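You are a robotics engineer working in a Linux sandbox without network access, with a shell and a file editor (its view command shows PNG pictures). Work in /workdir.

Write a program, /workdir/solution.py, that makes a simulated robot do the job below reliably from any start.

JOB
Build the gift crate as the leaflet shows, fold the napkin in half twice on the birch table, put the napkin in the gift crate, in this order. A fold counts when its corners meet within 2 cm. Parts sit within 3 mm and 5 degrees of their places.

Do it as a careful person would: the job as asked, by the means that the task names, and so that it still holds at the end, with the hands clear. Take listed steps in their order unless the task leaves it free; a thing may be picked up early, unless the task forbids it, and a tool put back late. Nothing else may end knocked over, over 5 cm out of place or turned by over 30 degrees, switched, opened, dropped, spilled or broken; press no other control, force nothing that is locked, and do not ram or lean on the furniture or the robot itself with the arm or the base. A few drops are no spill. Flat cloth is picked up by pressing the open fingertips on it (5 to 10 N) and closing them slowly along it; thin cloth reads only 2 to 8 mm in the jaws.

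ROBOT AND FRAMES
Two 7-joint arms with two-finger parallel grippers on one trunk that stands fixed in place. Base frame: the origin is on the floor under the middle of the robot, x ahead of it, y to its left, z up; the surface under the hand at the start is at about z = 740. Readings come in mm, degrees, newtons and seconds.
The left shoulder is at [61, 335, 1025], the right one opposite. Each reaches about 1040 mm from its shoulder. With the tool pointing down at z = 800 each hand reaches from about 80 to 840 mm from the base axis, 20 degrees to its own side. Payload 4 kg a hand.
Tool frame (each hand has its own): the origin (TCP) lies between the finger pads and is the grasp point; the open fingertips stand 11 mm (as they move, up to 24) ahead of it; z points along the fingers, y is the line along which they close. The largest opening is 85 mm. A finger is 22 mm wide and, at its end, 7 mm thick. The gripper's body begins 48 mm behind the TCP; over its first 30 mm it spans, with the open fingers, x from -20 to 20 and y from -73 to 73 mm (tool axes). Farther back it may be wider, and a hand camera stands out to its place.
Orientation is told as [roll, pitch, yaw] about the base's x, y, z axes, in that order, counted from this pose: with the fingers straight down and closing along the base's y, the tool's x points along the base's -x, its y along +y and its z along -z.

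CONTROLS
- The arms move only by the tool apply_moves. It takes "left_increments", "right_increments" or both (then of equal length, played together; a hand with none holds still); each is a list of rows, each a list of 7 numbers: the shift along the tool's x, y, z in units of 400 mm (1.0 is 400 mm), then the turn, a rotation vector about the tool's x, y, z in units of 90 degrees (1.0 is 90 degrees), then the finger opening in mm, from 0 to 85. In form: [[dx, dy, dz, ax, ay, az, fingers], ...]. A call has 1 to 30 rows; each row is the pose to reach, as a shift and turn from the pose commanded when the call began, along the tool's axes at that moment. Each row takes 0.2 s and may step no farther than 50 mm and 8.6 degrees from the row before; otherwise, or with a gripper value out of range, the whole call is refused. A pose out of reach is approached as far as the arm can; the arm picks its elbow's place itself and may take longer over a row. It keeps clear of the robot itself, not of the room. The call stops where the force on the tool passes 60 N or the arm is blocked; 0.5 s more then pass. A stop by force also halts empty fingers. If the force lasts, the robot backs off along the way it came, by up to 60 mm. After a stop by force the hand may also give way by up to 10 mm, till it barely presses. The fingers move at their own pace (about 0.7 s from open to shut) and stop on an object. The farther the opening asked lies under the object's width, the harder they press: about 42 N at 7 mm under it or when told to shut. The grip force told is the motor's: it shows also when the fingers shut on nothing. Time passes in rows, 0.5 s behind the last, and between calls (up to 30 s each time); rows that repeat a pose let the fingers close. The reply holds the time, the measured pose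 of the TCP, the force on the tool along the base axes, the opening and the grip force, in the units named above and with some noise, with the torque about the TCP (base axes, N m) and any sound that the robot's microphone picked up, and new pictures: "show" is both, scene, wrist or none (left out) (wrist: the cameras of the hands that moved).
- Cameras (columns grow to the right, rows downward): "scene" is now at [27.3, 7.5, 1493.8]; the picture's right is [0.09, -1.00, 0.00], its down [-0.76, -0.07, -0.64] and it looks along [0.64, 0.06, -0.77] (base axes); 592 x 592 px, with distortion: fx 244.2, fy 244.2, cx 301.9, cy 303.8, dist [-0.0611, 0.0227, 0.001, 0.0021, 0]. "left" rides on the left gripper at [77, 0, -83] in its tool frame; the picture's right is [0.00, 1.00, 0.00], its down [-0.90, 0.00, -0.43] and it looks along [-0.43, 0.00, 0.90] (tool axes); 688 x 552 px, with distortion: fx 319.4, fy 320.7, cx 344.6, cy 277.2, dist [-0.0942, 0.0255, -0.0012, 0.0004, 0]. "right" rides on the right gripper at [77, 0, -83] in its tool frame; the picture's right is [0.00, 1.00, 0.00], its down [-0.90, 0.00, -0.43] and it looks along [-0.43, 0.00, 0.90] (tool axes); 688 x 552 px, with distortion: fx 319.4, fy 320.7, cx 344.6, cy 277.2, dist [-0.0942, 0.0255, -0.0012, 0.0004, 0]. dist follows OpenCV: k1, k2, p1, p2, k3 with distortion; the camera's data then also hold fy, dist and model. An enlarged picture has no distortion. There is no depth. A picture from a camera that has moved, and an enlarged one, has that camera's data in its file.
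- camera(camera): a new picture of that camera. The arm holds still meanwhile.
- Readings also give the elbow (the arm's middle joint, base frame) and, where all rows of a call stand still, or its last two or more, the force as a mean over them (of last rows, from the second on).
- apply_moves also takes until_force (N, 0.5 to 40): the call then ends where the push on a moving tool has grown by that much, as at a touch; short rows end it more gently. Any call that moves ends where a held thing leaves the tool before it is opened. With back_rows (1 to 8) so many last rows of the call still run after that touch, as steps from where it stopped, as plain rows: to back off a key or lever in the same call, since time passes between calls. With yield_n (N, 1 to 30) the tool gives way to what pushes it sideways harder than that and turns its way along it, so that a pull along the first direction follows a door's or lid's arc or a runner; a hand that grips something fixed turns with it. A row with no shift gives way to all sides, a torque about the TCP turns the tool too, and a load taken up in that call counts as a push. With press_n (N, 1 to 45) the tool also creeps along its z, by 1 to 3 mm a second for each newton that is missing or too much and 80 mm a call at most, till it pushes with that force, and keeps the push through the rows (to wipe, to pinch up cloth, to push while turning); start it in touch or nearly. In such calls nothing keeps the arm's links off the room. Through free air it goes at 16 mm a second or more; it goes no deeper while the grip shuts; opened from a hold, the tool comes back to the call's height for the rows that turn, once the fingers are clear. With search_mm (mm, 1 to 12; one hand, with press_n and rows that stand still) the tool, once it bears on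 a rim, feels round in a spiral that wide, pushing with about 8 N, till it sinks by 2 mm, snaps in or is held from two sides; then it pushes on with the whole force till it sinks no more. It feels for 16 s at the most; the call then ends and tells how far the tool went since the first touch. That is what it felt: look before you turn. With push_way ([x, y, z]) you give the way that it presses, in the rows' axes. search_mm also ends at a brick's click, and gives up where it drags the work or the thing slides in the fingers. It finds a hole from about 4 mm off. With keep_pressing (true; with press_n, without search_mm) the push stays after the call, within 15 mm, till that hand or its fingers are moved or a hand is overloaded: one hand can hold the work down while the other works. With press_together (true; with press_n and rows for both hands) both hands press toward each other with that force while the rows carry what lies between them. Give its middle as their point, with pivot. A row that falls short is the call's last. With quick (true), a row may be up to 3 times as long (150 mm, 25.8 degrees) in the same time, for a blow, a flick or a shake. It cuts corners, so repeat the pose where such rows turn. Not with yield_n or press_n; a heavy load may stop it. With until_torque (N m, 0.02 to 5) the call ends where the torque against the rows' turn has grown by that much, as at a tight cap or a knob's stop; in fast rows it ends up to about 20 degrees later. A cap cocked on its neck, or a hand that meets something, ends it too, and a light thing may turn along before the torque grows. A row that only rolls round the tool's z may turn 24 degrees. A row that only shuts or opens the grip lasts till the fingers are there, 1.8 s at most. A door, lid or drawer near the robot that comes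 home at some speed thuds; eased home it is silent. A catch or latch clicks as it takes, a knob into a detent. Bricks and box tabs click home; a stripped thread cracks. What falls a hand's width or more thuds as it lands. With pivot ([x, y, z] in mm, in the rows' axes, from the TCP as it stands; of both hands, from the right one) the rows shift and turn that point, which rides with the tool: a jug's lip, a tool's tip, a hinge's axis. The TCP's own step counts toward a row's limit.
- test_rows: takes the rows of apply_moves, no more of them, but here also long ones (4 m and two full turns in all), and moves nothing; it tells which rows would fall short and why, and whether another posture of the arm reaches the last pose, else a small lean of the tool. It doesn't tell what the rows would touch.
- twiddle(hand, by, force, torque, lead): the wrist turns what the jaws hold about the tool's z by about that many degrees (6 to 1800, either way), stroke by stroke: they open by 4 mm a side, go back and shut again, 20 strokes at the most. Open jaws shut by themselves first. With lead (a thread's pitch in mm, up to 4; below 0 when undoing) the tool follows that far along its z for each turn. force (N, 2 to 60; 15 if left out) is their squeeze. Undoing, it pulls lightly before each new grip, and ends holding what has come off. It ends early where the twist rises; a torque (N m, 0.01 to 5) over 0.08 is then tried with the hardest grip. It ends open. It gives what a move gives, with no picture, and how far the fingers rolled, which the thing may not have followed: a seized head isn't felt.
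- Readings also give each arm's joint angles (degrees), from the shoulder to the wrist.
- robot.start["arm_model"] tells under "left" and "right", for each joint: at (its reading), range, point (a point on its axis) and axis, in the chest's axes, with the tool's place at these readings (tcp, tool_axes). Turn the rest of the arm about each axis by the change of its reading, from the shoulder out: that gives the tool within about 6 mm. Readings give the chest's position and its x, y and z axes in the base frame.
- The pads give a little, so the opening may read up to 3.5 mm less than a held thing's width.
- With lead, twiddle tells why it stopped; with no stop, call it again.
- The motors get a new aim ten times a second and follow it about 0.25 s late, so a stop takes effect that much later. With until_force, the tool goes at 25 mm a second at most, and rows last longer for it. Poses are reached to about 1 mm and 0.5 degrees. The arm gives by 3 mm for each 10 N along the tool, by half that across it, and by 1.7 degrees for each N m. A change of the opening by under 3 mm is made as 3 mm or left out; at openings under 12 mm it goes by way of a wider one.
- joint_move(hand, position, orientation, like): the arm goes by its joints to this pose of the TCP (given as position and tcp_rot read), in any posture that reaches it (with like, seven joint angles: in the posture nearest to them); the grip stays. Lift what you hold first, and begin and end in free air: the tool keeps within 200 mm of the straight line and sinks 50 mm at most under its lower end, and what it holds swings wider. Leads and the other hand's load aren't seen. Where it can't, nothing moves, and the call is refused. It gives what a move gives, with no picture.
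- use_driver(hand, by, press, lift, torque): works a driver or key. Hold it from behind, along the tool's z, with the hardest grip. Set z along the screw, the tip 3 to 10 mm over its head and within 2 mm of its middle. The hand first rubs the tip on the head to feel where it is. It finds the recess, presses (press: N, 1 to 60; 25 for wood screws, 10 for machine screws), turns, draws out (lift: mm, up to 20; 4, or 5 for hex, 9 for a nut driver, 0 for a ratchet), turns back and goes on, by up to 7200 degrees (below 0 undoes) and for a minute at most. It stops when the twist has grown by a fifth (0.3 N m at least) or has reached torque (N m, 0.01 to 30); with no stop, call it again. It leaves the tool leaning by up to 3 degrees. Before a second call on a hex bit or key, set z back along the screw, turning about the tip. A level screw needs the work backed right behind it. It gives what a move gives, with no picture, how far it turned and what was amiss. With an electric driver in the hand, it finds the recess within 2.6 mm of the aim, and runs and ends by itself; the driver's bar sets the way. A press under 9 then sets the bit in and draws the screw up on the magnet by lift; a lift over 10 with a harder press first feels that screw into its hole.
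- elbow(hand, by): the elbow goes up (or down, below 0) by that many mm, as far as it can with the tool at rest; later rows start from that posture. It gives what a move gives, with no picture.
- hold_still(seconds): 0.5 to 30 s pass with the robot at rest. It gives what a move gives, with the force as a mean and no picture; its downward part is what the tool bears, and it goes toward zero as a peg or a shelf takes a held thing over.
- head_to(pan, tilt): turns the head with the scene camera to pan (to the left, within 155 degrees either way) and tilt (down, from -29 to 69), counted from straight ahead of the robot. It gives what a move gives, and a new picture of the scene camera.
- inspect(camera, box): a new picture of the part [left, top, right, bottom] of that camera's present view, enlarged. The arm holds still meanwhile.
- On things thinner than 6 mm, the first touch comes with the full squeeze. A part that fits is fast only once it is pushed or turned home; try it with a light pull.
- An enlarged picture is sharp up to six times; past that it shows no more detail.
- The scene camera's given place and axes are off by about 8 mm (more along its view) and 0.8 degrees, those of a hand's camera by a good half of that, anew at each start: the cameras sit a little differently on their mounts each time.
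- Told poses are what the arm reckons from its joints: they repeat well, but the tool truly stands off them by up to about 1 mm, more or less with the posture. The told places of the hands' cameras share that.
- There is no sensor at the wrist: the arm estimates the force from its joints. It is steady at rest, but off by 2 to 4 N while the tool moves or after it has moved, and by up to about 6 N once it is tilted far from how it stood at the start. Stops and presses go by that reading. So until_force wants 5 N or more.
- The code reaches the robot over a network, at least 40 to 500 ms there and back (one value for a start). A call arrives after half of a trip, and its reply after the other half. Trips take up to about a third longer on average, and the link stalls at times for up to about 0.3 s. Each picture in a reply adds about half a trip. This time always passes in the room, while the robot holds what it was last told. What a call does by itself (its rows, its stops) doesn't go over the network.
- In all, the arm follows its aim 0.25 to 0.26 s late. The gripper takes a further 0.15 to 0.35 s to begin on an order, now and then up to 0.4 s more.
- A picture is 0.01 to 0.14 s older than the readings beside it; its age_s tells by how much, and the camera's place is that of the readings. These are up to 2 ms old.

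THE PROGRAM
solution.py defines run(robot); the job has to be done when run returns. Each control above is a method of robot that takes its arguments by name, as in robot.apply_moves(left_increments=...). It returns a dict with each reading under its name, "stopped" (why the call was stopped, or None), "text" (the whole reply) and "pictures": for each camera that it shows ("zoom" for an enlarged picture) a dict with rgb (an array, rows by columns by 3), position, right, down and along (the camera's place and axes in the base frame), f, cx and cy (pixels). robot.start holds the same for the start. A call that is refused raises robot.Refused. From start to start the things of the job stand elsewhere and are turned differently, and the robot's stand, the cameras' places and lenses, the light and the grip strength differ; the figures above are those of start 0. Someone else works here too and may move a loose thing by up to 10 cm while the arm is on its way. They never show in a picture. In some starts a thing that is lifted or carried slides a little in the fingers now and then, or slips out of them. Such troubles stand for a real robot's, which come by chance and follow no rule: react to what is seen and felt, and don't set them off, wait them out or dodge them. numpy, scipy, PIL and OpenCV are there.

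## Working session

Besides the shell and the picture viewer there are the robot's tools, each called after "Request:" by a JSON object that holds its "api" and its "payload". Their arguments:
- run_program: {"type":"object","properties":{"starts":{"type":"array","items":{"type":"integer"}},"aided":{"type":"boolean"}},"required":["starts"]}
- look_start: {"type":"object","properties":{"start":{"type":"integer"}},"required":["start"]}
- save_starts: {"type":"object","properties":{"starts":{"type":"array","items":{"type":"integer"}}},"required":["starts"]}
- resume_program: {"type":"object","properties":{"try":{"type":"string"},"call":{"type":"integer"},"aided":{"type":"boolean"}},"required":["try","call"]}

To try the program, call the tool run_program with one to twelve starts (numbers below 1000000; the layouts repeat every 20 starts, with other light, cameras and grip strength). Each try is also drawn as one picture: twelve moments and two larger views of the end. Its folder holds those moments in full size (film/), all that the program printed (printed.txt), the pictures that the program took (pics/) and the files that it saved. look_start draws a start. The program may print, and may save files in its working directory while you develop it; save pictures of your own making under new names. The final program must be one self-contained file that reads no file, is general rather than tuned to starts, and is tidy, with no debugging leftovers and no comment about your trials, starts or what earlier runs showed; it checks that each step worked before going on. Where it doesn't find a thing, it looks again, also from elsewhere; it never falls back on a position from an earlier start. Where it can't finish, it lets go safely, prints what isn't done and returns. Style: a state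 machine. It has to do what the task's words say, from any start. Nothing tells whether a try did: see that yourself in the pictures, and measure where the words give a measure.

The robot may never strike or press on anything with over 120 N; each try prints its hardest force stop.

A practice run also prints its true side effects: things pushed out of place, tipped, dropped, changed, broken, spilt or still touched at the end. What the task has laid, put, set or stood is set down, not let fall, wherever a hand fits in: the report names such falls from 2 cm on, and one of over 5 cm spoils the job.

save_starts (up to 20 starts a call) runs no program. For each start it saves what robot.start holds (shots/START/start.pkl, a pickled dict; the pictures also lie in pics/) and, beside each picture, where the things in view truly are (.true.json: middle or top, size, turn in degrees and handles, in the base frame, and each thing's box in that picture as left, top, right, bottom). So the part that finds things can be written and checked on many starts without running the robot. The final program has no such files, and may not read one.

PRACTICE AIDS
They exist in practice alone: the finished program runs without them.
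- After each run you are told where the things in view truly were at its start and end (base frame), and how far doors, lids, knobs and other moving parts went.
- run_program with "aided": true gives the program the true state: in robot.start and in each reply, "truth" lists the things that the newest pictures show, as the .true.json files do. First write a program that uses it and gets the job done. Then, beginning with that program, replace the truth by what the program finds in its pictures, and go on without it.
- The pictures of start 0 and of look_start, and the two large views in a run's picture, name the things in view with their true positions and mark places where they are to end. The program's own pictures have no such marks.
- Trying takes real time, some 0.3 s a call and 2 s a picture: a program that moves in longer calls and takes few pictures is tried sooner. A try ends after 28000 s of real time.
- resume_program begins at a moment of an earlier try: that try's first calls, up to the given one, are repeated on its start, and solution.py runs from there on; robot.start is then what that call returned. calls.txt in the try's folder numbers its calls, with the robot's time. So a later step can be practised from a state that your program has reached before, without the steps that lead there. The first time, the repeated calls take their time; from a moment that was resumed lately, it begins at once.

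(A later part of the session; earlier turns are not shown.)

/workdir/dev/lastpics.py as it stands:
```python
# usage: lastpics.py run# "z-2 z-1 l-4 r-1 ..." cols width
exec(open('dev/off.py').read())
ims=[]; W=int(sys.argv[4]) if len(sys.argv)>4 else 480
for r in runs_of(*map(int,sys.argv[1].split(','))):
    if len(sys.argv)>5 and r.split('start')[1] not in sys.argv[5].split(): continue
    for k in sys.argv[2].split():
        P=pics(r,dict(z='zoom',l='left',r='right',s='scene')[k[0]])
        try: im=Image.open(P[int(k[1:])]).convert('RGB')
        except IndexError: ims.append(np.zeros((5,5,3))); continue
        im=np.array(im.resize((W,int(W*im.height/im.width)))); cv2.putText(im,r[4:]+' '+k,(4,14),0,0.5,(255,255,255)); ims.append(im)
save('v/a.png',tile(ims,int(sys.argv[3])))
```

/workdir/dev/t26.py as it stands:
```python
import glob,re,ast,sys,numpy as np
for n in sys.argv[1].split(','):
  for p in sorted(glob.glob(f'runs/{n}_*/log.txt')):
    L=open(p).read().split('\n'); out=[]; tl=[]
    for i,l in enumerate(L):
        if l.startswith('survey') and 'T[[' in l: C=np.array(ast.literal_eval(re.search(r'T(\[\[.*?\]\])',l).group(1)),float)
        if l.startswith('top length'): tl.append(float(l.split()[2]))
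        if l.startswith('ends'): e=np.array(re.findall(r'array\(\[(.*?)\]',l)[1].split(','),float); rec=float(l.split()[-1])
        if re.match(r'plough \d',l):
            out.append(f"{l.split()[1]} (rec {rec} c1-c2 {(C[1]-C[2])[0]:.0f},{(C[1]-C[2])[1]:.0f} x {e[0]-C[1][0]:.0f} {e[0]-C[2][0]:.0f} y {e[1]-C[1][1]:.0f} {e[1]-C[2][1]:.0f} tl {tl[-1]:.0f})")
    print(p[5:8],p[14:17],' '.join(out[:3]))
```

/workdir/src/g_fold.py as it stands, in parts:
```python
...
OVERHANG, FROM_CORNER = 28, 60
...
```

Request:
{"api": "run_program", "payload": {"starts": [354,358,342,356,340,343,359,357,341,352,348,347], "aided": true}}

```text
start 354: the program ran to its end; ended at 517 s after 222 calls; force stops 0; side effects: none; picture: runs/139_start354/film.png
truly, at the start (base frame, mm): gift crate middle [502.0, -186.0, 770.0], turned -81.0 degrees; purple slat middle [348.0, -468.0, 752.0], turned -90.0 degrees; purple slat middle [384.0, -470.0, 752.0], turned -90.0 degrees; orange slat middle [561.0, -468.0, 752.0], turned -90.0 degrees; orange slat middle [597.0, -470.0, 752.0], turned -90.0 degrees; purple slat middle [419.0, -472.0, 752.0], turned -90.0 degrees; purple slat middle [455.0, -468.0, 752.0], turned -90.0 degrees; orange slat middle [733.0, -480.0, 744.0], turned -98.0 degrees; orange slat middle [668.0, -468.0, 752.0], turned -90.0 degrees; purple slat middle [490.0, -470.0, 752.0], turned -90.0 degrees; purple slat middle [526.0, -472.0, 752.0], turned -90.0 degrees; napkin middle [757.0, 267.0, 759.0], its own corners [[659.0, 336.0, 745.0], [704.0, 160.0, 756.0], [855.0, 194.0, 745.0], [815.0, 371.0, 745.0]], 30% lying open; birch table top [598.0, -50.0, 740.0], turned -90.0 degrees; gift crate top [502.0, -186.0, 751.0], turned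 -81.0 degrees; slat board middle [508.0, -470.0, 744.0], turned -90.0 degrees; crate leaflet middle [766.0, -106.0, 873.0], turned -91.0 degrees
truly, at the end (base frame, mm): gift crate middle [502.0, -186.0, 770.0], turned -81.0 degrees; purple slat middle [348.0, -468.0, 752.0], turned -90.0 degrees; purple slat middle [384.0, -470.0, 752.0], turned -90.0 degrees; orange slat middle [561.0, -468.0, 752.0], turned -90.0 degrees; orange slat middle [597.0, -470.0, 752.0], turned -90.0 degrees; purple slat middle [419.0, -472.0, 752.0], turned -90.0 degrees; purple slat middle [455.0, -468.0, 752.0], turned -90.0 degrees; orange slat middle [733.0, -480.0, 744.0], turned -98.0 degrees; orange slat middle [668.0, -468.0, 752.0], turned -90.0 degrees; purple slat middle [490.0, -470.0, 752.0], turned -90.0 degrees; purple slat middle [526.0, -472.0, 752.0], turned -90.0 degrees; napkin middle [495.0, -171.0, 759.0], its own corners [[404.0, -116.0, 754.0], [410.0, -106.0, 752.0], [416.0, -104.0, 752.0], [406.0, -124.0, 754.0]], 23% lying open; birch table top [598.0, -50.0, 740.0], turned -90.0 degrees; gift crate top [502.0, -186.0, 751.0], turned -81.0 degrees; crate leaflet middle [766.0, -106.0, 873.0], turned -91.0 degrees; slat board middle [508.0, -470.0, 744.0], turned -90.0 degrees

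start 358: the program ran to its end; ended at 524 s after 253 calls; force stops 1, the hardest at 60 N; side effects: none; picture: runs/139_start358/film.png
truly, at the start (base frame, mm): gift crate middle [508.0, -194.0, 770.0], turned -94.0 degrees; purple slat middle [347.0, -391.0, 752.0], turned 92.0 degrees; purple slat middle [384.0, -470.0, 752.0], turned -90.0 degrees; orange slat middle [561.0, -468.0, 752.0], turned -90.0 degrees; orange slat middle [597.0, -470.0, 752.0], turned -90.0 degrees; purple slat middle [419.0, -472.0, 752.0], turned -90.0 degrees; purple slat middle [455.0, -468.0, 752.0], turned -90.0 degrees; orange slat middle [632.0, -472.0, 752.0], turned -90.0 degrees; orange slat middle [668.0, -468.0, 752.0], turned -90.0 degrees; purple slat middle [490.0, -470.0, 752.0], turned -90.0 degrees; purple slat middle [526.0, -472.0, 752.0], turned -90.0 degrees; napkin middle [756.0, 280.0, 759.0], its own corners [[660.0, 352.0, 745.0], [700.0, 174.0, 756.0], [851.0, 204.0, 745.0], [817.0, 382.0, 745.0]], 30% lying open; birch table top [598.0, -50.0, 740.0], turned -90.0 degrees; gift crate top [508.0, -194.0, 751.0], turned -94.0 degrees; slat board middle [508.0, -470.0, 744.0], turned -90.0 degrees; crate leaflet middle [766.0, -102.0, 873.0], turned -94.0 degrees
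truly, at the end (base frame, mm): gift crate middle [508.0, -194.0, 770.0], turned -94.0 degrees; purple slat middle [347.0, -391.0, 752.0], turned 92.0 degrees; purple slat middle [384.0, -470.0, 752.0], turned -90.0 degrees; orange slat middle [561.0, -468.0, 752.0], turned -90.0 degrees; orange slat middle [597.0, -470.0, 752.0], turned -90.0 degrees; purple slat middle [419.0, -472.0, 752.0], turned -90.0 degrees; purple slat middle [455.0, -468.0, 752.0], turned -90.0 degrees; orange slat middle [632.0, -472.0, 752.0], turned -90.0 degrees; orange slat middle [668.0, -468.0, 752.0], turned -90.0 degrees; purple slat middle [490.0, -470.0, 752.0], turned -90.0 degrees; purple slat middle [526.0, -472.0, 752.0], turned -90.0 degrees; napkin middle [497.0, -188.0, 761.0], its own corners [[425.0, -118.0, 752.0], [434.0, -109.0, 752.0], [447.0, -108.0, 752.0], [425.0, -126.0, 752.0]], 20% lying open; birch table top [598.0, -50.0, 740.0], turned -90.0 degrees; gift crate top [508.0, -194.0, 751.0], turned -94.0 degrees; crate leaflet middle [766.0, -102.0, 873.0], turned -94.0 degrees; slat board middle [508.0, -470.0, 744.0], turned -90.0 degrees

start 342: the program ran to its end; ended at 360 s after 190 calls; force stops 0; side effects: none; picture: runs/139_start342/film.png
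truly, at the start (base frame, mm): gift crate middle [412.0, -24.0, 770.0], turned -102.0 degrees; purple slat middle [248.0, -318.0, 752.0], turned -90.0 degrees; purple slat middle [284.0, -320.0, 752.0], turned -90.0 degrees; orange slat middle [461.0, -318.0, 752.0], turned -90.0 degrees; orange slat middle [673.0, -325.0, 744.0], turned 87.0 degrees; purple slat middle [319.0, -322.0, 752.0], turned -90.0 degrees; purple slat middle [355.0, -318.0, 752.0], turned -90.0 degrees; orange slat middle [532.0, -322.0, 752.0], turned -90.0 degrees; orange slat middle [568.0, -318.0, 752.0], turned -90.0 degrees; purple slat middle [390.0, -320.0, 752.0], turned -90.0 degrees; purple slat middle [426.0, -322.0, 752.0], turned -90.0 degrees; napkin middle [661.0, 436.0, 759.0], its own corners [[597.0, 538.0, 745.0], [570.0, 358.0, 756.0], [722.0, 331.0, 745.0], [755.0, 509.0, 745.0]], 30% lying open; birch table top [498.0, 100.0, 740.0], turned -90.0 degrees; gift crate top [412.0, -24.0, 751.0], turned -102.0 degrees; crate leaflet middle [676.0, 55.0, 873.0], turned -90.0 degrees; slat board middle [408.0, -320.0, 744.0], turned -90.0 degrees
truly, at the end (base frame, mm): gift crate middle [412.0, -24.0, 770.0], turned -102.0 degrees; purple slat middle [248.0, -318.0, 752.0], turned -90.0 degrees; purple slat middle [284.0, -320.0, 752.0], turned -90.0 degrees; orange slat middle [461.0, -318.0, 752.0], turned -90.0 degrees; orange slat middle [673.0, -325.0, 744.0], turned 87.0 degrees; purple slat middle [319.0, -322.0, 752.0], turned -90.0 degrees; purple slat middle [355.0, -318.0, 752.0], turned -90.0 degrees; orange slat middle [532.0, -322.0, 752.0], turned -90.0 degrees; orange slat middle [568.0, -318.0, 752.0], turned -90.0 degrees; purple slat middle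 [390.0, -320.0, 752.0], turned -90.0 degrees; purple slat middle [426.0, -322.0, 752.0], turned -90.0 degrees; napkin middle [317.0, 646.0, 743.0], its own corners [[390.0, 708.0, 720.0], [397.0, 708.0, 718.0], [394.0, 716.0, 733.0], [386.0, 705.0, 716.0]], 26% lying open; birch table top [498.0, 100.0, 740.0], turned -90.0 degrees; gift crate top [412.0, -24.0, 751.0], turned -102.0 degrees; slat board middle [408.0, -320.0, 744.0], turned -90.0 degrees; napkin tray middle [662.0, 435.0, 748.0], turned -98.0 degrees

start 356: the program ran to its end; ended at 433 s after 228 calls; force stops 0; side effects: none; picture: runs/139_start356/film.png
truly, at the start (base frame, mm): gift crate middle [396.0, -196.0, 770.0], turned -86.0 degrees; purple slat middle [248.0, -468.0, 752.0], turned -90.0 degrees; purple slat middle [284.0, -470.0, 752.0], turned -90.0 degrees; orange slat middle [461.0, -468.0, 752.0], turned -90.0 degrees; orange slat middle [497.0, -470.0, 752.0], turned -90.0 degrees; purple slat middle [319.0, -472.0, 752.0], turned -90.0 degrees; purple slat middle [355.0, -468.0, 752.0], turned -90.0 degrees; orange slat middle [532.0, -472.0, 752.0], turned -90.0 degrees; orange slat middle [643.0, -469.0, 749.0], turned 128.0 degrees; purple slat middle [390.0, -470.0, 752.0], turned -90.0 degrees; purple slat middle [426.0, -472.0, 752.0], turned -90.0 degrees; napkin middle [638.0, 325.0, 759.0], its own corners [[566.0, 421.0, 745.0], [554.0, 240.0, 756.0], [708.0, 225.0, 745.0], [725.0, 406.0, 745.0]], 30% lying open; birch table top [498.0, -50.0, 740.0], turned -90.0 degrees; gift crate top [396.0, -196.0, 751.0], turned -86.0 degrees; crate leaflet middle [657.0, -97.0, 873.0], turned -94.0 degrees; slat board middle [408.0, -470.0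, 744.0], turned -90.0 degrees
truly, at the end (base frame, mm): gift crate middle [396.0, -196.0, 770.0], turned -86.0 degrees; purple slat middle [248.0, -468.0, 752.0], turned -90.0 degrees; purple slat middle [284.0, -470.0, 752.0], turned -90.0 degrees; orange slat middle [461.0, -468.0, 752.0], turned -90.0 degrees; orange slat middle [497.0, -470.0, 752.0], turned -90.0 degrees; purple slat middle [319.0, -472.0, 752.0], turned -90.0 degrees; purple slat middle [355.0, -468.0, 752.0], turned -90.0 degrees; orange slat middle [532.0, -472.0, 752.0], turned -90.0 degrees; orange slat middle [643.0, -469.0, 749.0], turned 128.0 degrees; purple slat middle [390.0, -470.0, 752.0], turned -90.0 degrees; purple slat middle [426.0, -472.0, 752.0], turned -90.0 degrees; napkin middle [393.0, -182.0, 755.0], its own corners [[465.0, -99.0, 753.0], [474.0, -106.0, 753.0], [465.0, -107.0, 755.0], [458.0, -100.0, 752.0]], 26% lying open; birch table top [498.0, -50.0, 740.0], turned -90.0 degrees; gift crate top [396.0, -196.0, 751.0], turned -86.0 degrees; crate leaflet middle [657.0, -97.0, 873.0], turned -94.0 degrees; slat board middle [408.0, -470.0, 744.0], turned -90.0 degrees

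start 340: the program ran to its end; ended at 350 s after 176 calls; force stops 0; side effects: none; picture: runs/139_start340/film.png
truly, at the start (base frame, mm): gift crate middle [453.0, -53.0, 770.0], turned -102.0 degrees; purple slat middle [298.0, -368.0, 752.0], turned -90.0 degrees; purple slat middle [334.0, -370.0, 752.0], turned -90.0 degrees; orange slat middle [511.0, -368.0, 752.0], turned -90.0 degrees; orange slat middle [547.0, -370.0, 752.0], turned -90.0 degrees; purple slat middle [369.0, -372.0, 752.0], turned -90.0 degrees; purple slat middle [405.0, -368.0, 752.0], turned -90.0 degrees; orange slat middle [582.0, -372.0, 752.0], turned -90.0 degrees; orange slat middle [780.0, -375.0, 744.0], turned -71.0 degrees; purple slat middle [440.0, -370.0, 752.0], turned -90.0 degrees; purple slat middle [476.0, -372.0, 752.0], turned -90.0 degrees; napkin middle [671.0, 378.0, 759.0], its own corners [[612.0, 483.0, 745.0], [576.0, 305.0, 756.0], [726.0, 270.0, 745.0], [768.0, 447.0, 745.0]], 30% lying open; birch table top [548.0, 50.0, 740.0], turned -90.0 degrees; gift crate top [453.0, -53.0, 751.0], turned -102.0 degrees; slat board middle [458.0, -370.0, 744.0], turned -90.0 degrees; crate leaflet middle [725.0, 7.0, 873.0], turned -91.0 degrees
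truly, at the end (base frame, mm): gift crate middle [453.0, -53.0, 770.0], turned -102.0 degrees; purple slat middle [298.0, -368.0, 752.0], turned -90.0 degrees; purple slat middle [334.0, -370.0, 752.0], turned -90.0 degrees; orange slat middle [511.0, -368.0, 752.0], turned -90.0 degrees; orange slat middle [547.0, -370.0, 752.0], turned -90.0 degrees; purple slat middle [369.0, -372.0, 752.0], turned -90.0 degrees; purple slat middle [405.0, -368.0, 752.0], turned -90.0 degrees; orange slat middle [582.0, -372.0, 752.0], turned -90.0 degrees; orange slat middle [780.0, -375.0, 744.0], turned -71.0 degrees; purple slat middle [440.0, -370.0, 752.0], turned -90.0 degrees; purple slat middle [476.0, -372.0, 752.0], turned -90.0 degrees; napkin middle [455.0, -36.0, 761.0], its own corners [[409.0, 55.0, 754.0], [404.0, 56.0, 753.0], [405.0, 55.0, 752.0], [420.0, 51.0, 760.0]], 22% lying open; birch table top [548.0, 50.0, 740.0], turned -90.0 degrees; gift crate top [453.0, -53.0, 751.0], turned -102.0 degrees; crate leaflet middle [725.0, 7.0, 873.0], turned -91.0 degrees; slat board middle [458.0, -370.0, 744.0], turned -90.0 degrees

start 343: the program ran to its end; ended at 370 s after 187 calls; force stops 0; side effects: none; picture: runs/139_start343/film.png
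truly, at the start (base frame, mm): gift crate middle [391.0, -134.0, 770.0], turned -84.0 degrees; purple slat middle [248.0, -418.0, 752.0], turned -90.0 degrees; purple slat middle [284.0, -420.0, 752.0], turned -90.0 degrees; orange slat middle [461.0, -418.0, 752.0], turned -90.0 degrees; orange slat middle [497.0, -420.0, 752.0], turned -90.0 degrees; purple slat middle [319.0, -422.0, 752.0], turned -90.0 degrees; purple slat middle [355.0, -418.0, 752.0], turned -90.0 degrees; orange slat middle [532.0, -422.0, 752.0], turned -90.0 degrees; orange slat middle [685.0, -449.0, 744.0], turned -71.0 degrees; purple slat middle [390.0, -420.0, 752.0], turned -90.0 degrees; purple slat middle [426.0, -422.0, 752.0], turned -90.0 degrees; napkin middle [671.0, 365.0, 759.0], its own corners [[601.0, 463.0, 745.0], [585.0, 281.0, 756.0], [739.0, 264.0, 745.0], [760.0, 444.0, 745.0]], 30% lying open; birch table top [498.0, 0.0, 740.0], turned -90.0 degrees; gift crate top [391.0, -134.0, 751.0], turned -84.0 degrees; slat board middle [408.0, -420.0, 744.0], turned -90.0 degrees; crate leaflet middle [649.0, -48.0, 873.0], turned -90.0 degrees
truly, at the end (base frame, mm): gift crate middle [391.0, -134.0, 770.0], turned -84.0 degrees; purple slat middle [248.0, -418.0, 752.0], turned -90.0 degrees; purple slat middle [284.0, -420.0, 752.0], turned -90.0 degrees; orange slat middle [461.0, -418.0, 752.0], turned -90.0 degrees; orange slat middle [497.0, -420.0, 752.0], turned -90.0 degrees; purple slat middle [319.0, -422.0, 752.0], turned -90.0 degrees; purple slat middle [355.0, -418.0, 752.0], turned -90.0 degrees; orange slat middle [532.0, -422.0, 752.0], turned -90.0 degrees; orange slat middle [685.0, -449.0, 744.0], turned -71.0 degrees; purple slat middle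 [390.0, -420.0, 752.0], turned -90.0 degrees; purple slat middle [426.0, -422.0, 752.0], turned -90.0 degrees; napkin middle [385.0, -119.0, 757.0], its own corners [[302.0, -47.0, 752.0], [307.0, -38.0, 752.0], [334.0, -58.0, 751.0], [318.0, -57.0, 777.0]], 26% lying open; birch table top [498.0, 0.0, 740.0], turned -90.0 degrees; gift crate top [391.0, -134.0, 751.0], turned -84.0 degrees; crate leaflet middle [649.0, -48.0, 873.0], turned -90.0 degrees; slat board middle [408.0, -420.0, 744.0], turned -90.0 degrees

start 359: the program ran to its end; ended at 324 s after 183 calls; force stops 0; side effects: none; picture: runs/139_start359/film.png
truly, at the start (base frame, mm): gift crate middle [451.0, -59.0, 770.0], turned -77.0 degrees; purple slat middle [298.0, -368.0, 752.0], turned -90.0 degrees; purple slat middle [334.0, -370.0, 752.0], turned -90.0 degrees; orange slat middle [511.0, -368.0, 752.0], turned -90.0 degrees; orange slat middle [547.0, -370.0, 752.0], turned -90.0 degrees; purple slat middle [369.0, -372.0, 752.0], turned -90.0 degrees; purple slat middle [405.0, -368.0, 752.0], turned -90.0 degrees; orange slat middle [739.0, -351.0, 744.0], turned 67.0 degrees; orange slat middle [602.0, -467.0, 752.0], turned 78.0 degrees; purple slat middle [440.0, -370.0, 752.0], turned -90.0 degrees; purple slat middle [476.0, -372.0, 752.0], turned -90.0 degrees; napkin middle [723.0, 342.0, 759.0], its own corners [[662.0, 445.0, 745.0], [630.0, 266.0, 756.0], [782.0, 235.0, 745.0], [818.0, 413.0, 745.0]], 30% lying open; birch table top [548.0, 50.0, 740.0], turned -90.0 degrees; gift crate top [451.0, -59.0, 751.0], turned -77.0 degrees; crate leaflet middle [713.0, -3.0, 873.0], turned -87.0 degrees; slat board middle [458.0, -370.0, 744.0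], turned -90.0 degrees
truly, at the end (base frame, mm): gift crate middle [451.0, -59.0, 770.0], turned -77.0 degrees; purple slat middle [298.0, -368.0, 752.0], turned -90.0 degrees; purple slat middle [334.0, -370.0, 752.0], turned -90.0 degrees; orange slat middle [511.0, -368.0, 752.0], turned -90.0 degrees; orange slat middle [547.0, -370.0, 752.0], turned -90.0 degrees; purple slat middle [369.0, -372.0, 752.0], turned -90.0 degrees; purple slat middle [405.0, -368.0, 752.0], turned -90.0 degrees; orange slat middle [739.0, -351.0, 744.0], turned 67.0 degrees; orange slat middle [602.0, -467.0, 752.0], turned 78.0 degrees; purple slat middle [440.0, -370.0, 752.0], turned -90.0 degrees; purple slat middle [476.0, -372.0, 752.0], turned -90.0 degrees; napkin middle [445.0, -43.0, 758.0], its own corners [[503.0, 50.0, 756.0], [506.0, 44.0, 758.0], [505.0, 36.0, 771.0], [486.0, 40.0, 752.0]], 26% lying open; birch table top [548.0, 50.0, 740.0], turned -90.0 degrees; gift crate top [451.0, -59.0, 751.0], turned -77.0 degrees; crate leaflet middle [713.0, -3.0, 873.0], turned -87.0 degrees; slat board middle [458.0, -370.0, 744.0], turned -90.0 degrees

start 357: the program ran to its end; ended at 379 s after 185 calls; force stops 0; side effects: none; picture: runs/139_start357/film.png
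truly, at the start (base frame, mm): gift crate middle [406.0, -103.0, 770.0], turned -93.0 degrees; purple slat middle [252.0, -412.0, 752.0], turned -90.0 degrees; purple slat middle [287.0, -414.0, 752.0], turned -90.0 degrees; orange slat middle [465.0, -413.0, 752.0], turned -90.0 degrees; orange slat middle [500.0, -415.0, 752.0], turned -90.0 degrees; purple slat middle [323.0, -416.0, 752.0], turned -90.0 degrees; purple slat middle [358.0, -412.0, 752.0], turned -90.0 degrees; orange slat middle [536.0, -417.0, 752.0], turned -90.0 degrees; orange slat middle [571.0, -413.0, 752.0], turned -90.0 degrees; purple slat middle [394.0, -414.0, 752.0], turned -90.0 degrees; purple slat middle [429.0, -417.0, 752.0], turned -90.0 degrees; napkin middle [630.0, 402.0, 759.0], its own corners [[590.0, 515.0, 745.0], [524.0, 346.0, 756.0], [666.0, 286.0, 745.0], [737.0, 453.0, 745.0]], 30% lying open; birch table top [498.0, 0.0, 740.0], turned -90.0 degrees; gift crate top [406.0, -103.0, 751.0], turned -93.0 degrees; crate leaflet middle [646.0, -44.0, 873.0], turned -89.0 degrees; slat board middle [412.0, -414.0, 744.0], turned -90.0 degrees
truly, at the end (base frame, mm): gift crate middle [406.0, -103.0, 770.0], turned -93.0 degrees; purple slat middle [252.0, -412.0, 752.0], turned -90.0 degrees; purple slat middle [287.0, -414.0, 752.0], turned -90.0 degrees; orange slat middle [465.0, -413.0, 752.0], turned -90.0 degrees; orange slat middle [500.0, -415.0, 752.0], turned -90.0 degrees; purple slat middle [323.0, -416.0, 752.0], turned -90.0 degrees; purple slat middle [358.0, -412.0, 752.0], turned -90.0 degrees; orange slat middle [536.0, -417.0, 752.0], turned -90.0 degrees; orange slat middle [571.0, -413.0, 752.0], turned -90.0 degrees; purple slat middle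 [394.0, -414.0, 752.0], turned -90.0 degrees; purple slat middle [429.0, -417.0, 752.0], turned -90.0 degrees; napkin middle [407.0, -105.0, 762.0], its own corners [[341.0, -11.0, 761.0], [345.0, 1.0, 757.0], [347.0, 4.0, 752.0], [349.0, -217.0, 752.0]], 25% lying open; birch table top [498.0, 0.0, 740.0], turned -90.0 degrees; gift crate top [406.0, -103.0, 751.0], turned -93.0 degrees; crate leaflet middle [646.0, -44.0, 873.0], turned -89.0 degrees; slat board middle [412.0, -414.0, 744.0], turned -90.0 degrees

start 341: the program ran to its end; ended at 339 s after 190 calls; force stops 0; side effects: none; picture: runs/139_start341/film.png
truly, at the start (base frame, mm): gift crate middle [400.0, -20.0, 770.0], turned -73.0 degrees; purple slat middle [218.0, -189.0, 744.0], turned -89.0 degrees; purple slat middle [284.0, -320.0, 752.0], turned -90.0 degrees; orange slat middle [461.0, -318.0, 752.0], turned -90.0 degrees; orange slat middle [497.0, -320.0, 752.0], turned -90.0 degrees; purple slat middle [319.0, -322.0, 752.0], turned -90.0 degrees; purple slat middle [355.0, -318.0, 752.0], turned -90.0 degrees; orange slat middle [636.0, -317.0, 744.0], turned -90.0 degrees; orange slat middle [568.0, -318.0, 752.0], turned -90.0 degrees; purple slat middle [390.0, -320.0, 752.0], turned -90.0 degrees; purple slat middle [426.0, -322.0, 752.0], turned -90.0 degrees; napkin middle [614.0, 462.0, 759.0], its own corners [[556.0, 567.0, 745.0], [519.0, 389.0, 756.0], [669.0, 353.0, 745.0], [712.0, 530.0, 745.0]], 30% lying open; birch table top [498.0, 100.0, 740.0], turned -90.0 degrees; gift crate top [400.0, -20.0, 751.0], turned -73.0 degrees; crate leaflet middle [669.0, 36.0, 873.0], turned -91.0 degrees; slat board middle [408.0, -320.0, 744.0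], turned -90.0 degrees
truly, at the end (base frame, mm): gift crate middle [400.0, -20.0, 770.0], turned -73.0 degrees; purple slat middle [218.0, -189.0, 744.0], turned -89.0 degrees; purple slat middle [284.0, -320.0, 752.0], turned -90.0 degrees; orange slat middle [461.0, -318.0, 752.0], turned -90.0 degrees; orange slat middle [497.0, -320.0, 752.0], turned -90.0 degrees; purple slat middle [319.0, -322.0, 752.0], turned -90.0 degrees; purple slat middle [355.0, -318.0, 752.0], turned -90.0 degrees; orange slat middle [636.0, -317.0, 744.0], turned -90.0 degrees; orange slat middle [568.0, -318.0, 752.0], turned -90.0 degrees; purple slat middle [390.0, -320.0, 752.0], turned -90.0 degrees; purple slat middle [426.0, -322.0, 752.0], turned -90.0 degrees; napkin middle [398.0, -2.0, 759.0], its own corners [[384.0, 63.0, 752.0], [414.0, 52.0, 751.0], [447.0, 83.0, 754.0], [355.0, 46.0, 751.0]], 24% lying open; birch table top [498.0, 100.0, 740.0], turned -90.0 degrees; gift crate top [400.0, -20.0, 751.0], turned -73.0 degrees; crate leaflet middle [669.0, 36.0, 873.0], turned -91.0 degrees; slat board middle [408.0, -320.0, 744.0], turned -90.0 degrees

start 352: the program ran to its end; ended at 347 s after 178 calls; force stops 0; side effects: none; picture: runs/139_start352/film.png
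truly, at the start (base frame, mm): gift crate middle [473.0, -202.0, 770.0], turned -87.0 degrees; purple slat middle [287.0, -407.0, 752.0], turned -96.0 degrees; purple slat middle [334.0, -470.0, 752.0], turned -90.0 degrees; orange slat middle [762.0, -470.0, 744.0], turned 105.0 degrees; orange slat middle [547.0, -470.0, 752.0], turned -90.0 degrees; purple slat middle [369.0, -472.0, 752.0], turned -90.0 degrees; purple slat middle [405.0, -468.0, 752.0], turned -90.0 degrees; orange slat middle [582.0, -472.0, 752.0], turned -90.0 degrees; orange slat middle [618.0, -468.0, 752.0], turned -90.0 degrees; purple slat middle [440.0, -470.0, 752.0], turned -90.0 degrees; purple slat middle [476.0, -472.0, 752.0], turned -90.0 degrees; napkin middle [662.0, 291.0, 759.0], its own corners [[573.0, 372.0, 745.0], [594.0, 192.0, 756.0], [748.0, 205.0, 745.0], [733.0, 386.0, 745.0]], 30% lying open; birch table top [548.0, -50.0, 740.0], turned -90.0 degrees; gift crate top [473.0, -202.0, 751.0], turned -87.0 degrees; slat board middle [458.0, -470.0, 744.0], turned -90.0 degrees; crate leaflet middle [723.0, -96.0, 873.0], turned -92.0 degrees
truly, at the end (base frame, mm): gift crate middle [473.0, -202.0, 770.0], turned -87.0 degrees; purple slat middle [287.0, -407.0, 752.0], turned -96.0 degrees; purple slat middle [334.0, -470.0, 752.0], turned -90.0 degrees; orange slat middle [762.0, -470.0, 744.0], turned 105.0 degrees; orange slat middle [547.0, -470.0, 752.0], turned -90.0 degrees; purple slat middle [369.0, -472.0, 752.0], turned -90.0 degrees; purple slat middle [405.0, -468.0, 752.0], turned -90.0 degrees; orange slat middle [582.0, -472.0, 752.0], turned -90.0 degrees; orange slat middle [618.0, -468.0, 752.0], turned -90.0 degrees; purple slat middle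 [440.0, -470.0, 752.0], turned -90.0 degrees; purple slat middle [476.0, -472.0, 752.0], turned -90.0 degrees; napkin middle [474.0, -183.0, 758.0], its own corners [[389.0, -120.0, 755.0], [389.0, -116.0, 752.0], [396.0, -112.0, 752.0], [392.0, -124.0, 755.0]], 25% lying open; birch table top [548.0, -50.0, 740.0], turned -90.0 degrees; gift crate top [473.0, -202.0, 751.0], turned -87.0 degrees; crate leaflet middle [723.0, -96.0, 873.0], turned -92.0 degrees; slat board middle [458.0, -470.0, 744.0], turned -90.0 degrees

start 348: the program ran to its end; ended at 504 s after 218 calls; force stops 0; side effects: none; picture: runs/139_start348/film.png
truly, at the start (base frame, mm): gift crate middle [404.0, -46.0, 770.0], turned -92.0 degrees; purple slat middle [237.0, -272.0, 752.0], turned 94.0 degrees; purple slat middle [284.0, -320.0, 752.0], turned -90.0 degrees; orange slat middle [461.0, -318.0, 752.0], turned -90.0 degrees; orange slat middle [497.0, -320.0, 752.0], turned -90.0 degrees; purple slat middle [319.0, -322.0, 752.0], turned -90.0 degrees; purple slat middle [355.0, -318.0, 752.0], turned -90.0 degrees; orange slat middle [532.0, -322.0, 752.0], turned -90.0 degrees; orange slat middle [707.0, -321.0, 744.0], turned -62.0 degrees; purple slat middle [390.0, -320.0, 752.0], turned -90.0 degrees; purple slat middle [426.0, -322.0, 752.0], turned -90.0 degrees; napkin middle [657.0, 411.0, 759.0], its own corners [[566.0, 489.0, 745.0], [593.0, 310.0, 756.0], [746.0, 328.0, 745.0], [724.0, 508.0, 745.0]], 30% lying open; birch table top [498.0, 100.0, 740.0], turned -90.0 degrees; gift crate top [404.0, -46.0, 751.0], turned -92.0 degrees; crate leaflet middle [666.0, 60.0, 873.0], turned -91.0 degrees; slat board middle [408.0, -320.0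, 744.0], turned -90.0 degrees
truly, at the end (base frame, mm): gift crate middle [404.0, -46.0, 770.0], turned -92.0 degrees; purple slat middle [237.0, -272.0, 752.0], turned 94.0 degrees; purple slat middle [284.0, -320.0, 752.0], turned -90.0 degrees; orange slat middle [461.0, -318.0, 752.0], turned -90.0 degrees; orange slat middle [497.0, -320.0, 752.0], turned -90.0 degrees; purple slat middle [319.0, -322.0, 752.0], turned -90.0 degrees; purple slat middle [355.0, -318.0, 752.0], turned -90.0 degrees; orange slat middle [532.0, -322.0, 752.0], turned -90.0 degrees; orange slat middle [707.0, -321.0, 744.0], turned -62.0 degrees; purple slat middle [390.0, -320.0, 752.0], turned -90.0 degrees; purple slat middle [426.0, -322.0, 752.0], turned -90.0 degrees; napkin middle [398.0, -33.0, 762.0], its own corners [[326.0, 47.0, 757.0], [346.0, 41.0, 758.0], [361.0, 48.0, 752.0], [331.0, 40.0, 761.0]], 24% lying open; birch table top [498.0, 100.0, 740.0], turned -90.0 degrees; gift crate top [404.0, -46.0, 751.0], turned -92.0 degrees; crate leaflet middle [666.0, 60.0, 873.0], turned -91.0 degrees; slat board middle [408.0, -320.0, 744.0], turned -90.0 degrees

start 347: the program ran to its end; ended at 467 s after 220 calls; force stops 0; side effects: none; picture: runs/139_start347/film.png
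truly, at the start (base frame, mm): gift crate middle [413.0, -169.0, 770.0], turned -100.0 degrees; purple slat middle [248.0, -468.0, 752.0], turned -90.0 degrees; purple slat middle [284.0, -470.0, 752.0], turned -90.0 degrees; orange slat middle [461.0, -468.0, 752.0], turned -90.0 degrees; orange slat middle [497.0, -470.0, 752.0], turned -90.0 degrees; purple slat middle [324.0, -441.0, 752.0], turned 91.0 degrees; purple slat middle [355.0, -468.0, 752.0], turned -90.0 degrees; orange slat middle [698.0, -494.0, 744.0], turned 104.0 degrees; orange slat middle [541.0, -529.0, 752.0], turned 93.0 degrees; purple slat middle [390.0, -470.0, 752.0], turned -90.0 degrees; purple slat middle [426.0, -472.0, 752.0], turned -90.0 degrees; napkin middle [675.0, 279.0, 759.0], its own corners [[599.0, 372.0, 745.0], [594.0, 191.0, 756.0], [748.0, 182.0, 745.0], [759.0, 363.0, 745.0]], 30% lying open; birch table top [498.0, -50.0, 740.0], turned -90.0 degrees; gift crate top [413.0, -169.0, 751.0], turned -100.0 degrees; slat board middle [408.0, -470.0, 744.0], turned -90.0 degrees; crate leaflet middle [667.0, -96.0, 873.0], turned -91.0 degrees
truly, at the end (base frame, mm): gift crate middle [413.0, -169.0, 770.0], turned -100.0 degrees; purple slat middle [248.0, -468.0, 752.0], turned -90.0 degrees; purple slat middle [284.0, -470.0, 752.0], turned -90.0 degrees; orange slat middle [461.0, -468.0, 752.0], turned -90.0 degrees; orange slat middle [497.0, -470.0, 752.0], turned -90.0 degrees; purple slat middle [324.0, -441.0, 752.0], turned 91.0 degrees; purple slat middle [355.0, -468.0, 752.0], turned -90.0 degrees; orange slat middle [698.0, -494.0, 744.0], turned 104.0 degrees; orange slat middle [541.0, -529.0, 752.0], turned 93.0 degrees; purple slat middle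 [390.0, -470.0, 752.0], turned -90.0 degrees; purple slat middle [426.0, -472.0, 752.0], turned -90.0 degrees; napkin middle [417.0, -158.0, 759.0], its own corners [[510.0, -93.0, 752.0], [522.0, -128.0, 756.0], [493.0, -112.0, 776.0], [500.0, -104.0, 752.0]], 27% lying open; birch table top [498.0, -50.0, 740.0], turned -90.0 degrees; gift crate top [413.0, -169.0, 751.0], turned -100.0 degrees; crate leaflet middle [667.0, -96.0, 873.0], turned -91.0 degrees; slat board middle [408.0, -470.0, 744.0], turned -90.0 degrees
```

```bash
cd /workdir; cat > dev/u2 <<'F'
python3 dev/uv.py $1 QUARTER slid hang | grep -v "half" | tr -d '\n' | sed 's/start/\nstart/g; s/   */ /g; s/VAR//; s/END[^=]*=/END/; s/han [^=]*=/han/g; s/QUA [^=]*=/QUA/; s/sli [^=]*=/sli/g; s/FROM_CORNER/FC/' | cut -c1-260; echo
F
bash dev/u2 139; python3 dev/t26.py 139; grep -h "^overhang\|^in crate" runs/139_*/log.txt | cut -c1-30 | tr '\n' ';'; rm -f v/a.png; python3 dev/lastpics.py 139 "l-1" 4 400
```

```text
start340  0 {FLIP: 1, FC: 56} QUA15 pat 1,1,1 | 6,2,2 | 1,-1,3 =7 sli14 han28 han23 IN 2,12,-6 | 2,17,-7 | 1,16,-8 =18 END18
start341 VAR 1 {FLIP: 0, FROM_CORNER: 70} QUA 2,0,0 | -3,2,13 | -10,-2,16 =20 pat 3,0,0 | 1,0,2 | -6,0,5 =10 sli12 han96 han99 IN 8,-33,1 | -12,-58,0 | 8,-99,3 =99 END 8,-33,1 | -12,-58,0 | 8,-99,3 =99
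start342 VAR 2 {FLIP: 1, FROM_CORNER: 66} QUA 4,-2,0 | 11,-1,0 | 3,-4,21 =23 pat 4,-2,0 | 11,0,0 | 7,-4,6 =11 sli22 TROUBLE take_by_faces keeps failing
start343 VAR 3 {FLIP: 1, FROM_CORNER: 56} QUA 11,-6,1 | 9,-1,1 | -2,-29,20 =36 pat 11,-6,1 | 9,-2,1 | -2,-31,15 =34 sli46 han56 han55 IN 12,15,-25 | 20,9,-25 | -3,-16,-26 =34 END 12,15,-25 | 20,9,-25 | -3,-16,-26 =34
start347 VAR 7 {FLIP: 0, FROM_CORNER: 70} QUA 5,3,2 | 20,-37,8 | -11,-17,27 =43 pat 6,2,1 | 17,-28,14 | -13,-19,13 =36 sli46 han72 han83 IN 13,-8,0 | -20,-26,4 | -9,6,24 =39 END 13,-8,0 | -20,-26,4 | -9,6,24 =39
start348 VAR 8 {FLIP: 1, FROM_CORNER: 66} QUA 5,3,1 | -7,-6,17 | -13,-16,29 =38 pat 6,2,1 | -8,-4,6 | -8,-15,13 =25 sli38 han26 han39 IN 7,5,-4 | 2,-15,-3 | 9,-30,-9 =35 END 7,5,-4 | 2,-15,-3 | 9,-30,-9 =35
start352 VAR 12 {FLIP: 1, FROM_CORNER: 56} QUA 4,1,1 | 7,4,5 | -1,2,16 =16 pat 5,2,1 | 8,6,1 | 2,5,2 =10 sli10 han23 han20 IN 4,3,0 | 8,3,-3 | 12,-5,-3 =13 END 4,3,0 | 8,3,-3 | 12,-5,-3 =13
start354 VAR 14 {FLIP: 1, FROM_CORNER: 66} QUA 2,0,1 | -1,4,1 | -8,-1,15 =17 pat 3,0,1 | -2,4,1 | -7,2,3 =10 sli14 han47 han42 IN 8,1,0 | 17,-7,-2 | 18,-13,-2 =22 END 8,1,0 | 17,-7,-2 | 18,-13,-2 =22
start356 VAR 16 {FLIP: 0, FROM_CORNER: 70} QUA 4,0,1 | 12,-1,2 | 3,-3,4 =12 pat 4,1,1 | 12,1,2 | 3,-1,3 =12 sli13 han63 han54 IN 1,-7,1 | -7,-16,1 | -7,-6,3 =17 END 1,-7,1 | -7,-16,1 | -7,-6,3 =17
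start357 VAR 17 {FLIP: 1, FROM_CORNER: 66} QUA 4,-3,2 | 4,5,3 | 3,4,10 =11 pat 5,-2,2 | 4,6,2 | 3,5,3 =8 sli12 han220 han223 IN 205,19,9 | 217,15,5 | 221,14,0 =221 END 205,19,9 | 217,15,5 | 221,14,0 =221
start358 VAR 18 {FLIP: 1, FROM_CORNER: 56} QUA -1,4,0 | -2,6,4 | -15,4,11 =19 pat -1,4,0 | -2,7,0 | -15,6,4 =17 sli15 INTERRUPTED stopped in row 6 (left hand): the force on the tool passed its limit at 60 N (the readings are fro int [['stopped in row 6 (left h
start359 VAR 19 {FLIP: 0, FROM_CORNER: 70} QUA 4,4,1 | 3,5,2 | -4,0,13 =15 pat 4,4,1 | 3,5,2 | -3,2,5 =8 sli11 han76 han75 IN 6,-19,4 | -1,-20,6 | -8,-18,19 =27 END 6,-19,4 | -1,-20,6 | -8,-18,19 =27

139 340 4.3 (rec 3.9 c1-c2 -2,5 x 68 66 y -1 4 tl 74)
139 341 4.4 (rec 0.2 c1-c2 -2,1 x 67 65 y 2 3 tl 75)
139 342 4.8 (rec 7.3 c1-c2 -3,8 x 69 66 y -5 3 tl 74)
139 343 3.4 (rec 7.7 c1-c2 -25,12 x 68 43 y -4 8 tl 72)
139 347 8.6 (rec 5.7 c1-c2 -1,7 x 69 68 y -4 3 tl 73) 9.4 (rec 2.1 c1-c2 -3,6 x 68 65 y -1 5 tl 75) 3.1 (rec 1.6 c1-c2 -3,6 x 67 64 y -1 5 tl 75)
139 348 7.6 (rec 2.5 c1-c2 -2,2 x 68 66 y -1 1 tl 74) 7.6 (rec 0.4 c1-c2 -1,-1 x 68 67 y 2 1 tl 74) 3.1 (rec 0.3 c1-c2 -1,-1 x 68 67 y 2 1 tl 74)
139 352 3.3 (rec 4.2 c1-c2 -1,7 x 69 68 y -6 1 tl 76)
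139 354 2.6 (rec 5.2 c1-c2 -3,6 x 70 67 y -5 1 tl 75) 2.6 (rec -2.4 c1-c2 -10,9 x 68 58 y 2 11 tl 75) 4.3 (rec -2.7 c1-c2 -11,7 x 70 59 y 2 9 tl 75)
139 356 8.0 (rec 3.1 c1-c2 -2,3 x 70 68 y -2 1 tl 75) 8.4 (rec -0.6 c1-c2 -2,3 x 68 66 y 2 5 tl 75) 3.2 (rec -0.4 c1-c2 -3,3 x 70 67 y 3 6 tl 74)
139 357 3.1 (rec 6.9 c1-c2 0,8 x 69 69 y -7 1 tl 76)
139 358 6.8 (rec 1.6 c1-c2 -2,-2 x 66 64 y 2 -0 tl 71) 7.2 (rec -2.3 c1-c2 -2,-3 x 65 63 y 7 4 tl 72) 4.4 (rec -3.3 c1-c2 -1,-4 x 64 63 y 7 3 tl 72)
139 359 3.9 (rec 3.3 c1-c2 -6,5 x 69 63 y -2 3 tl 75)
overhang 24.441749111573586;in crate 16319.0 6 137.5 138.5;overhang 22.922232298965582;in crate 20676.0 12 136.900000;overhang 23.832425854249777;overhang 23.408733558393465;overhang 23.763405713993848;overhang 23.485868950043482;overhang 23.747421859828137;overhang 23.24026896238911;overhang 23.52067214086935;overhang 23.52100200500695;overhang 26.162217627142127;in crate 20382.0 16 141.799999;overhang 21.749957708345846;in crate 23156.0 15 158.600000;overhang 21.87697093064503;in crate 18933.0 12 135.200000;overhang 23.611088973042;in crate 20238.0 16 142.6 147.;overhang 31.07730955286354;in crate 19304.0 12 129.300000;overhang 31.001068152360858;in crate 22570.0 16 149.600000;overhang 31.829860819543683;in crate 19181.0 1 127.1000000;overhang 25.981263993128778;overhang 27.651624170716218;in crate 14073.0 12 103.300000;overhang 29.24108908371113;in crate 22111.0 16 149.200000;
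```

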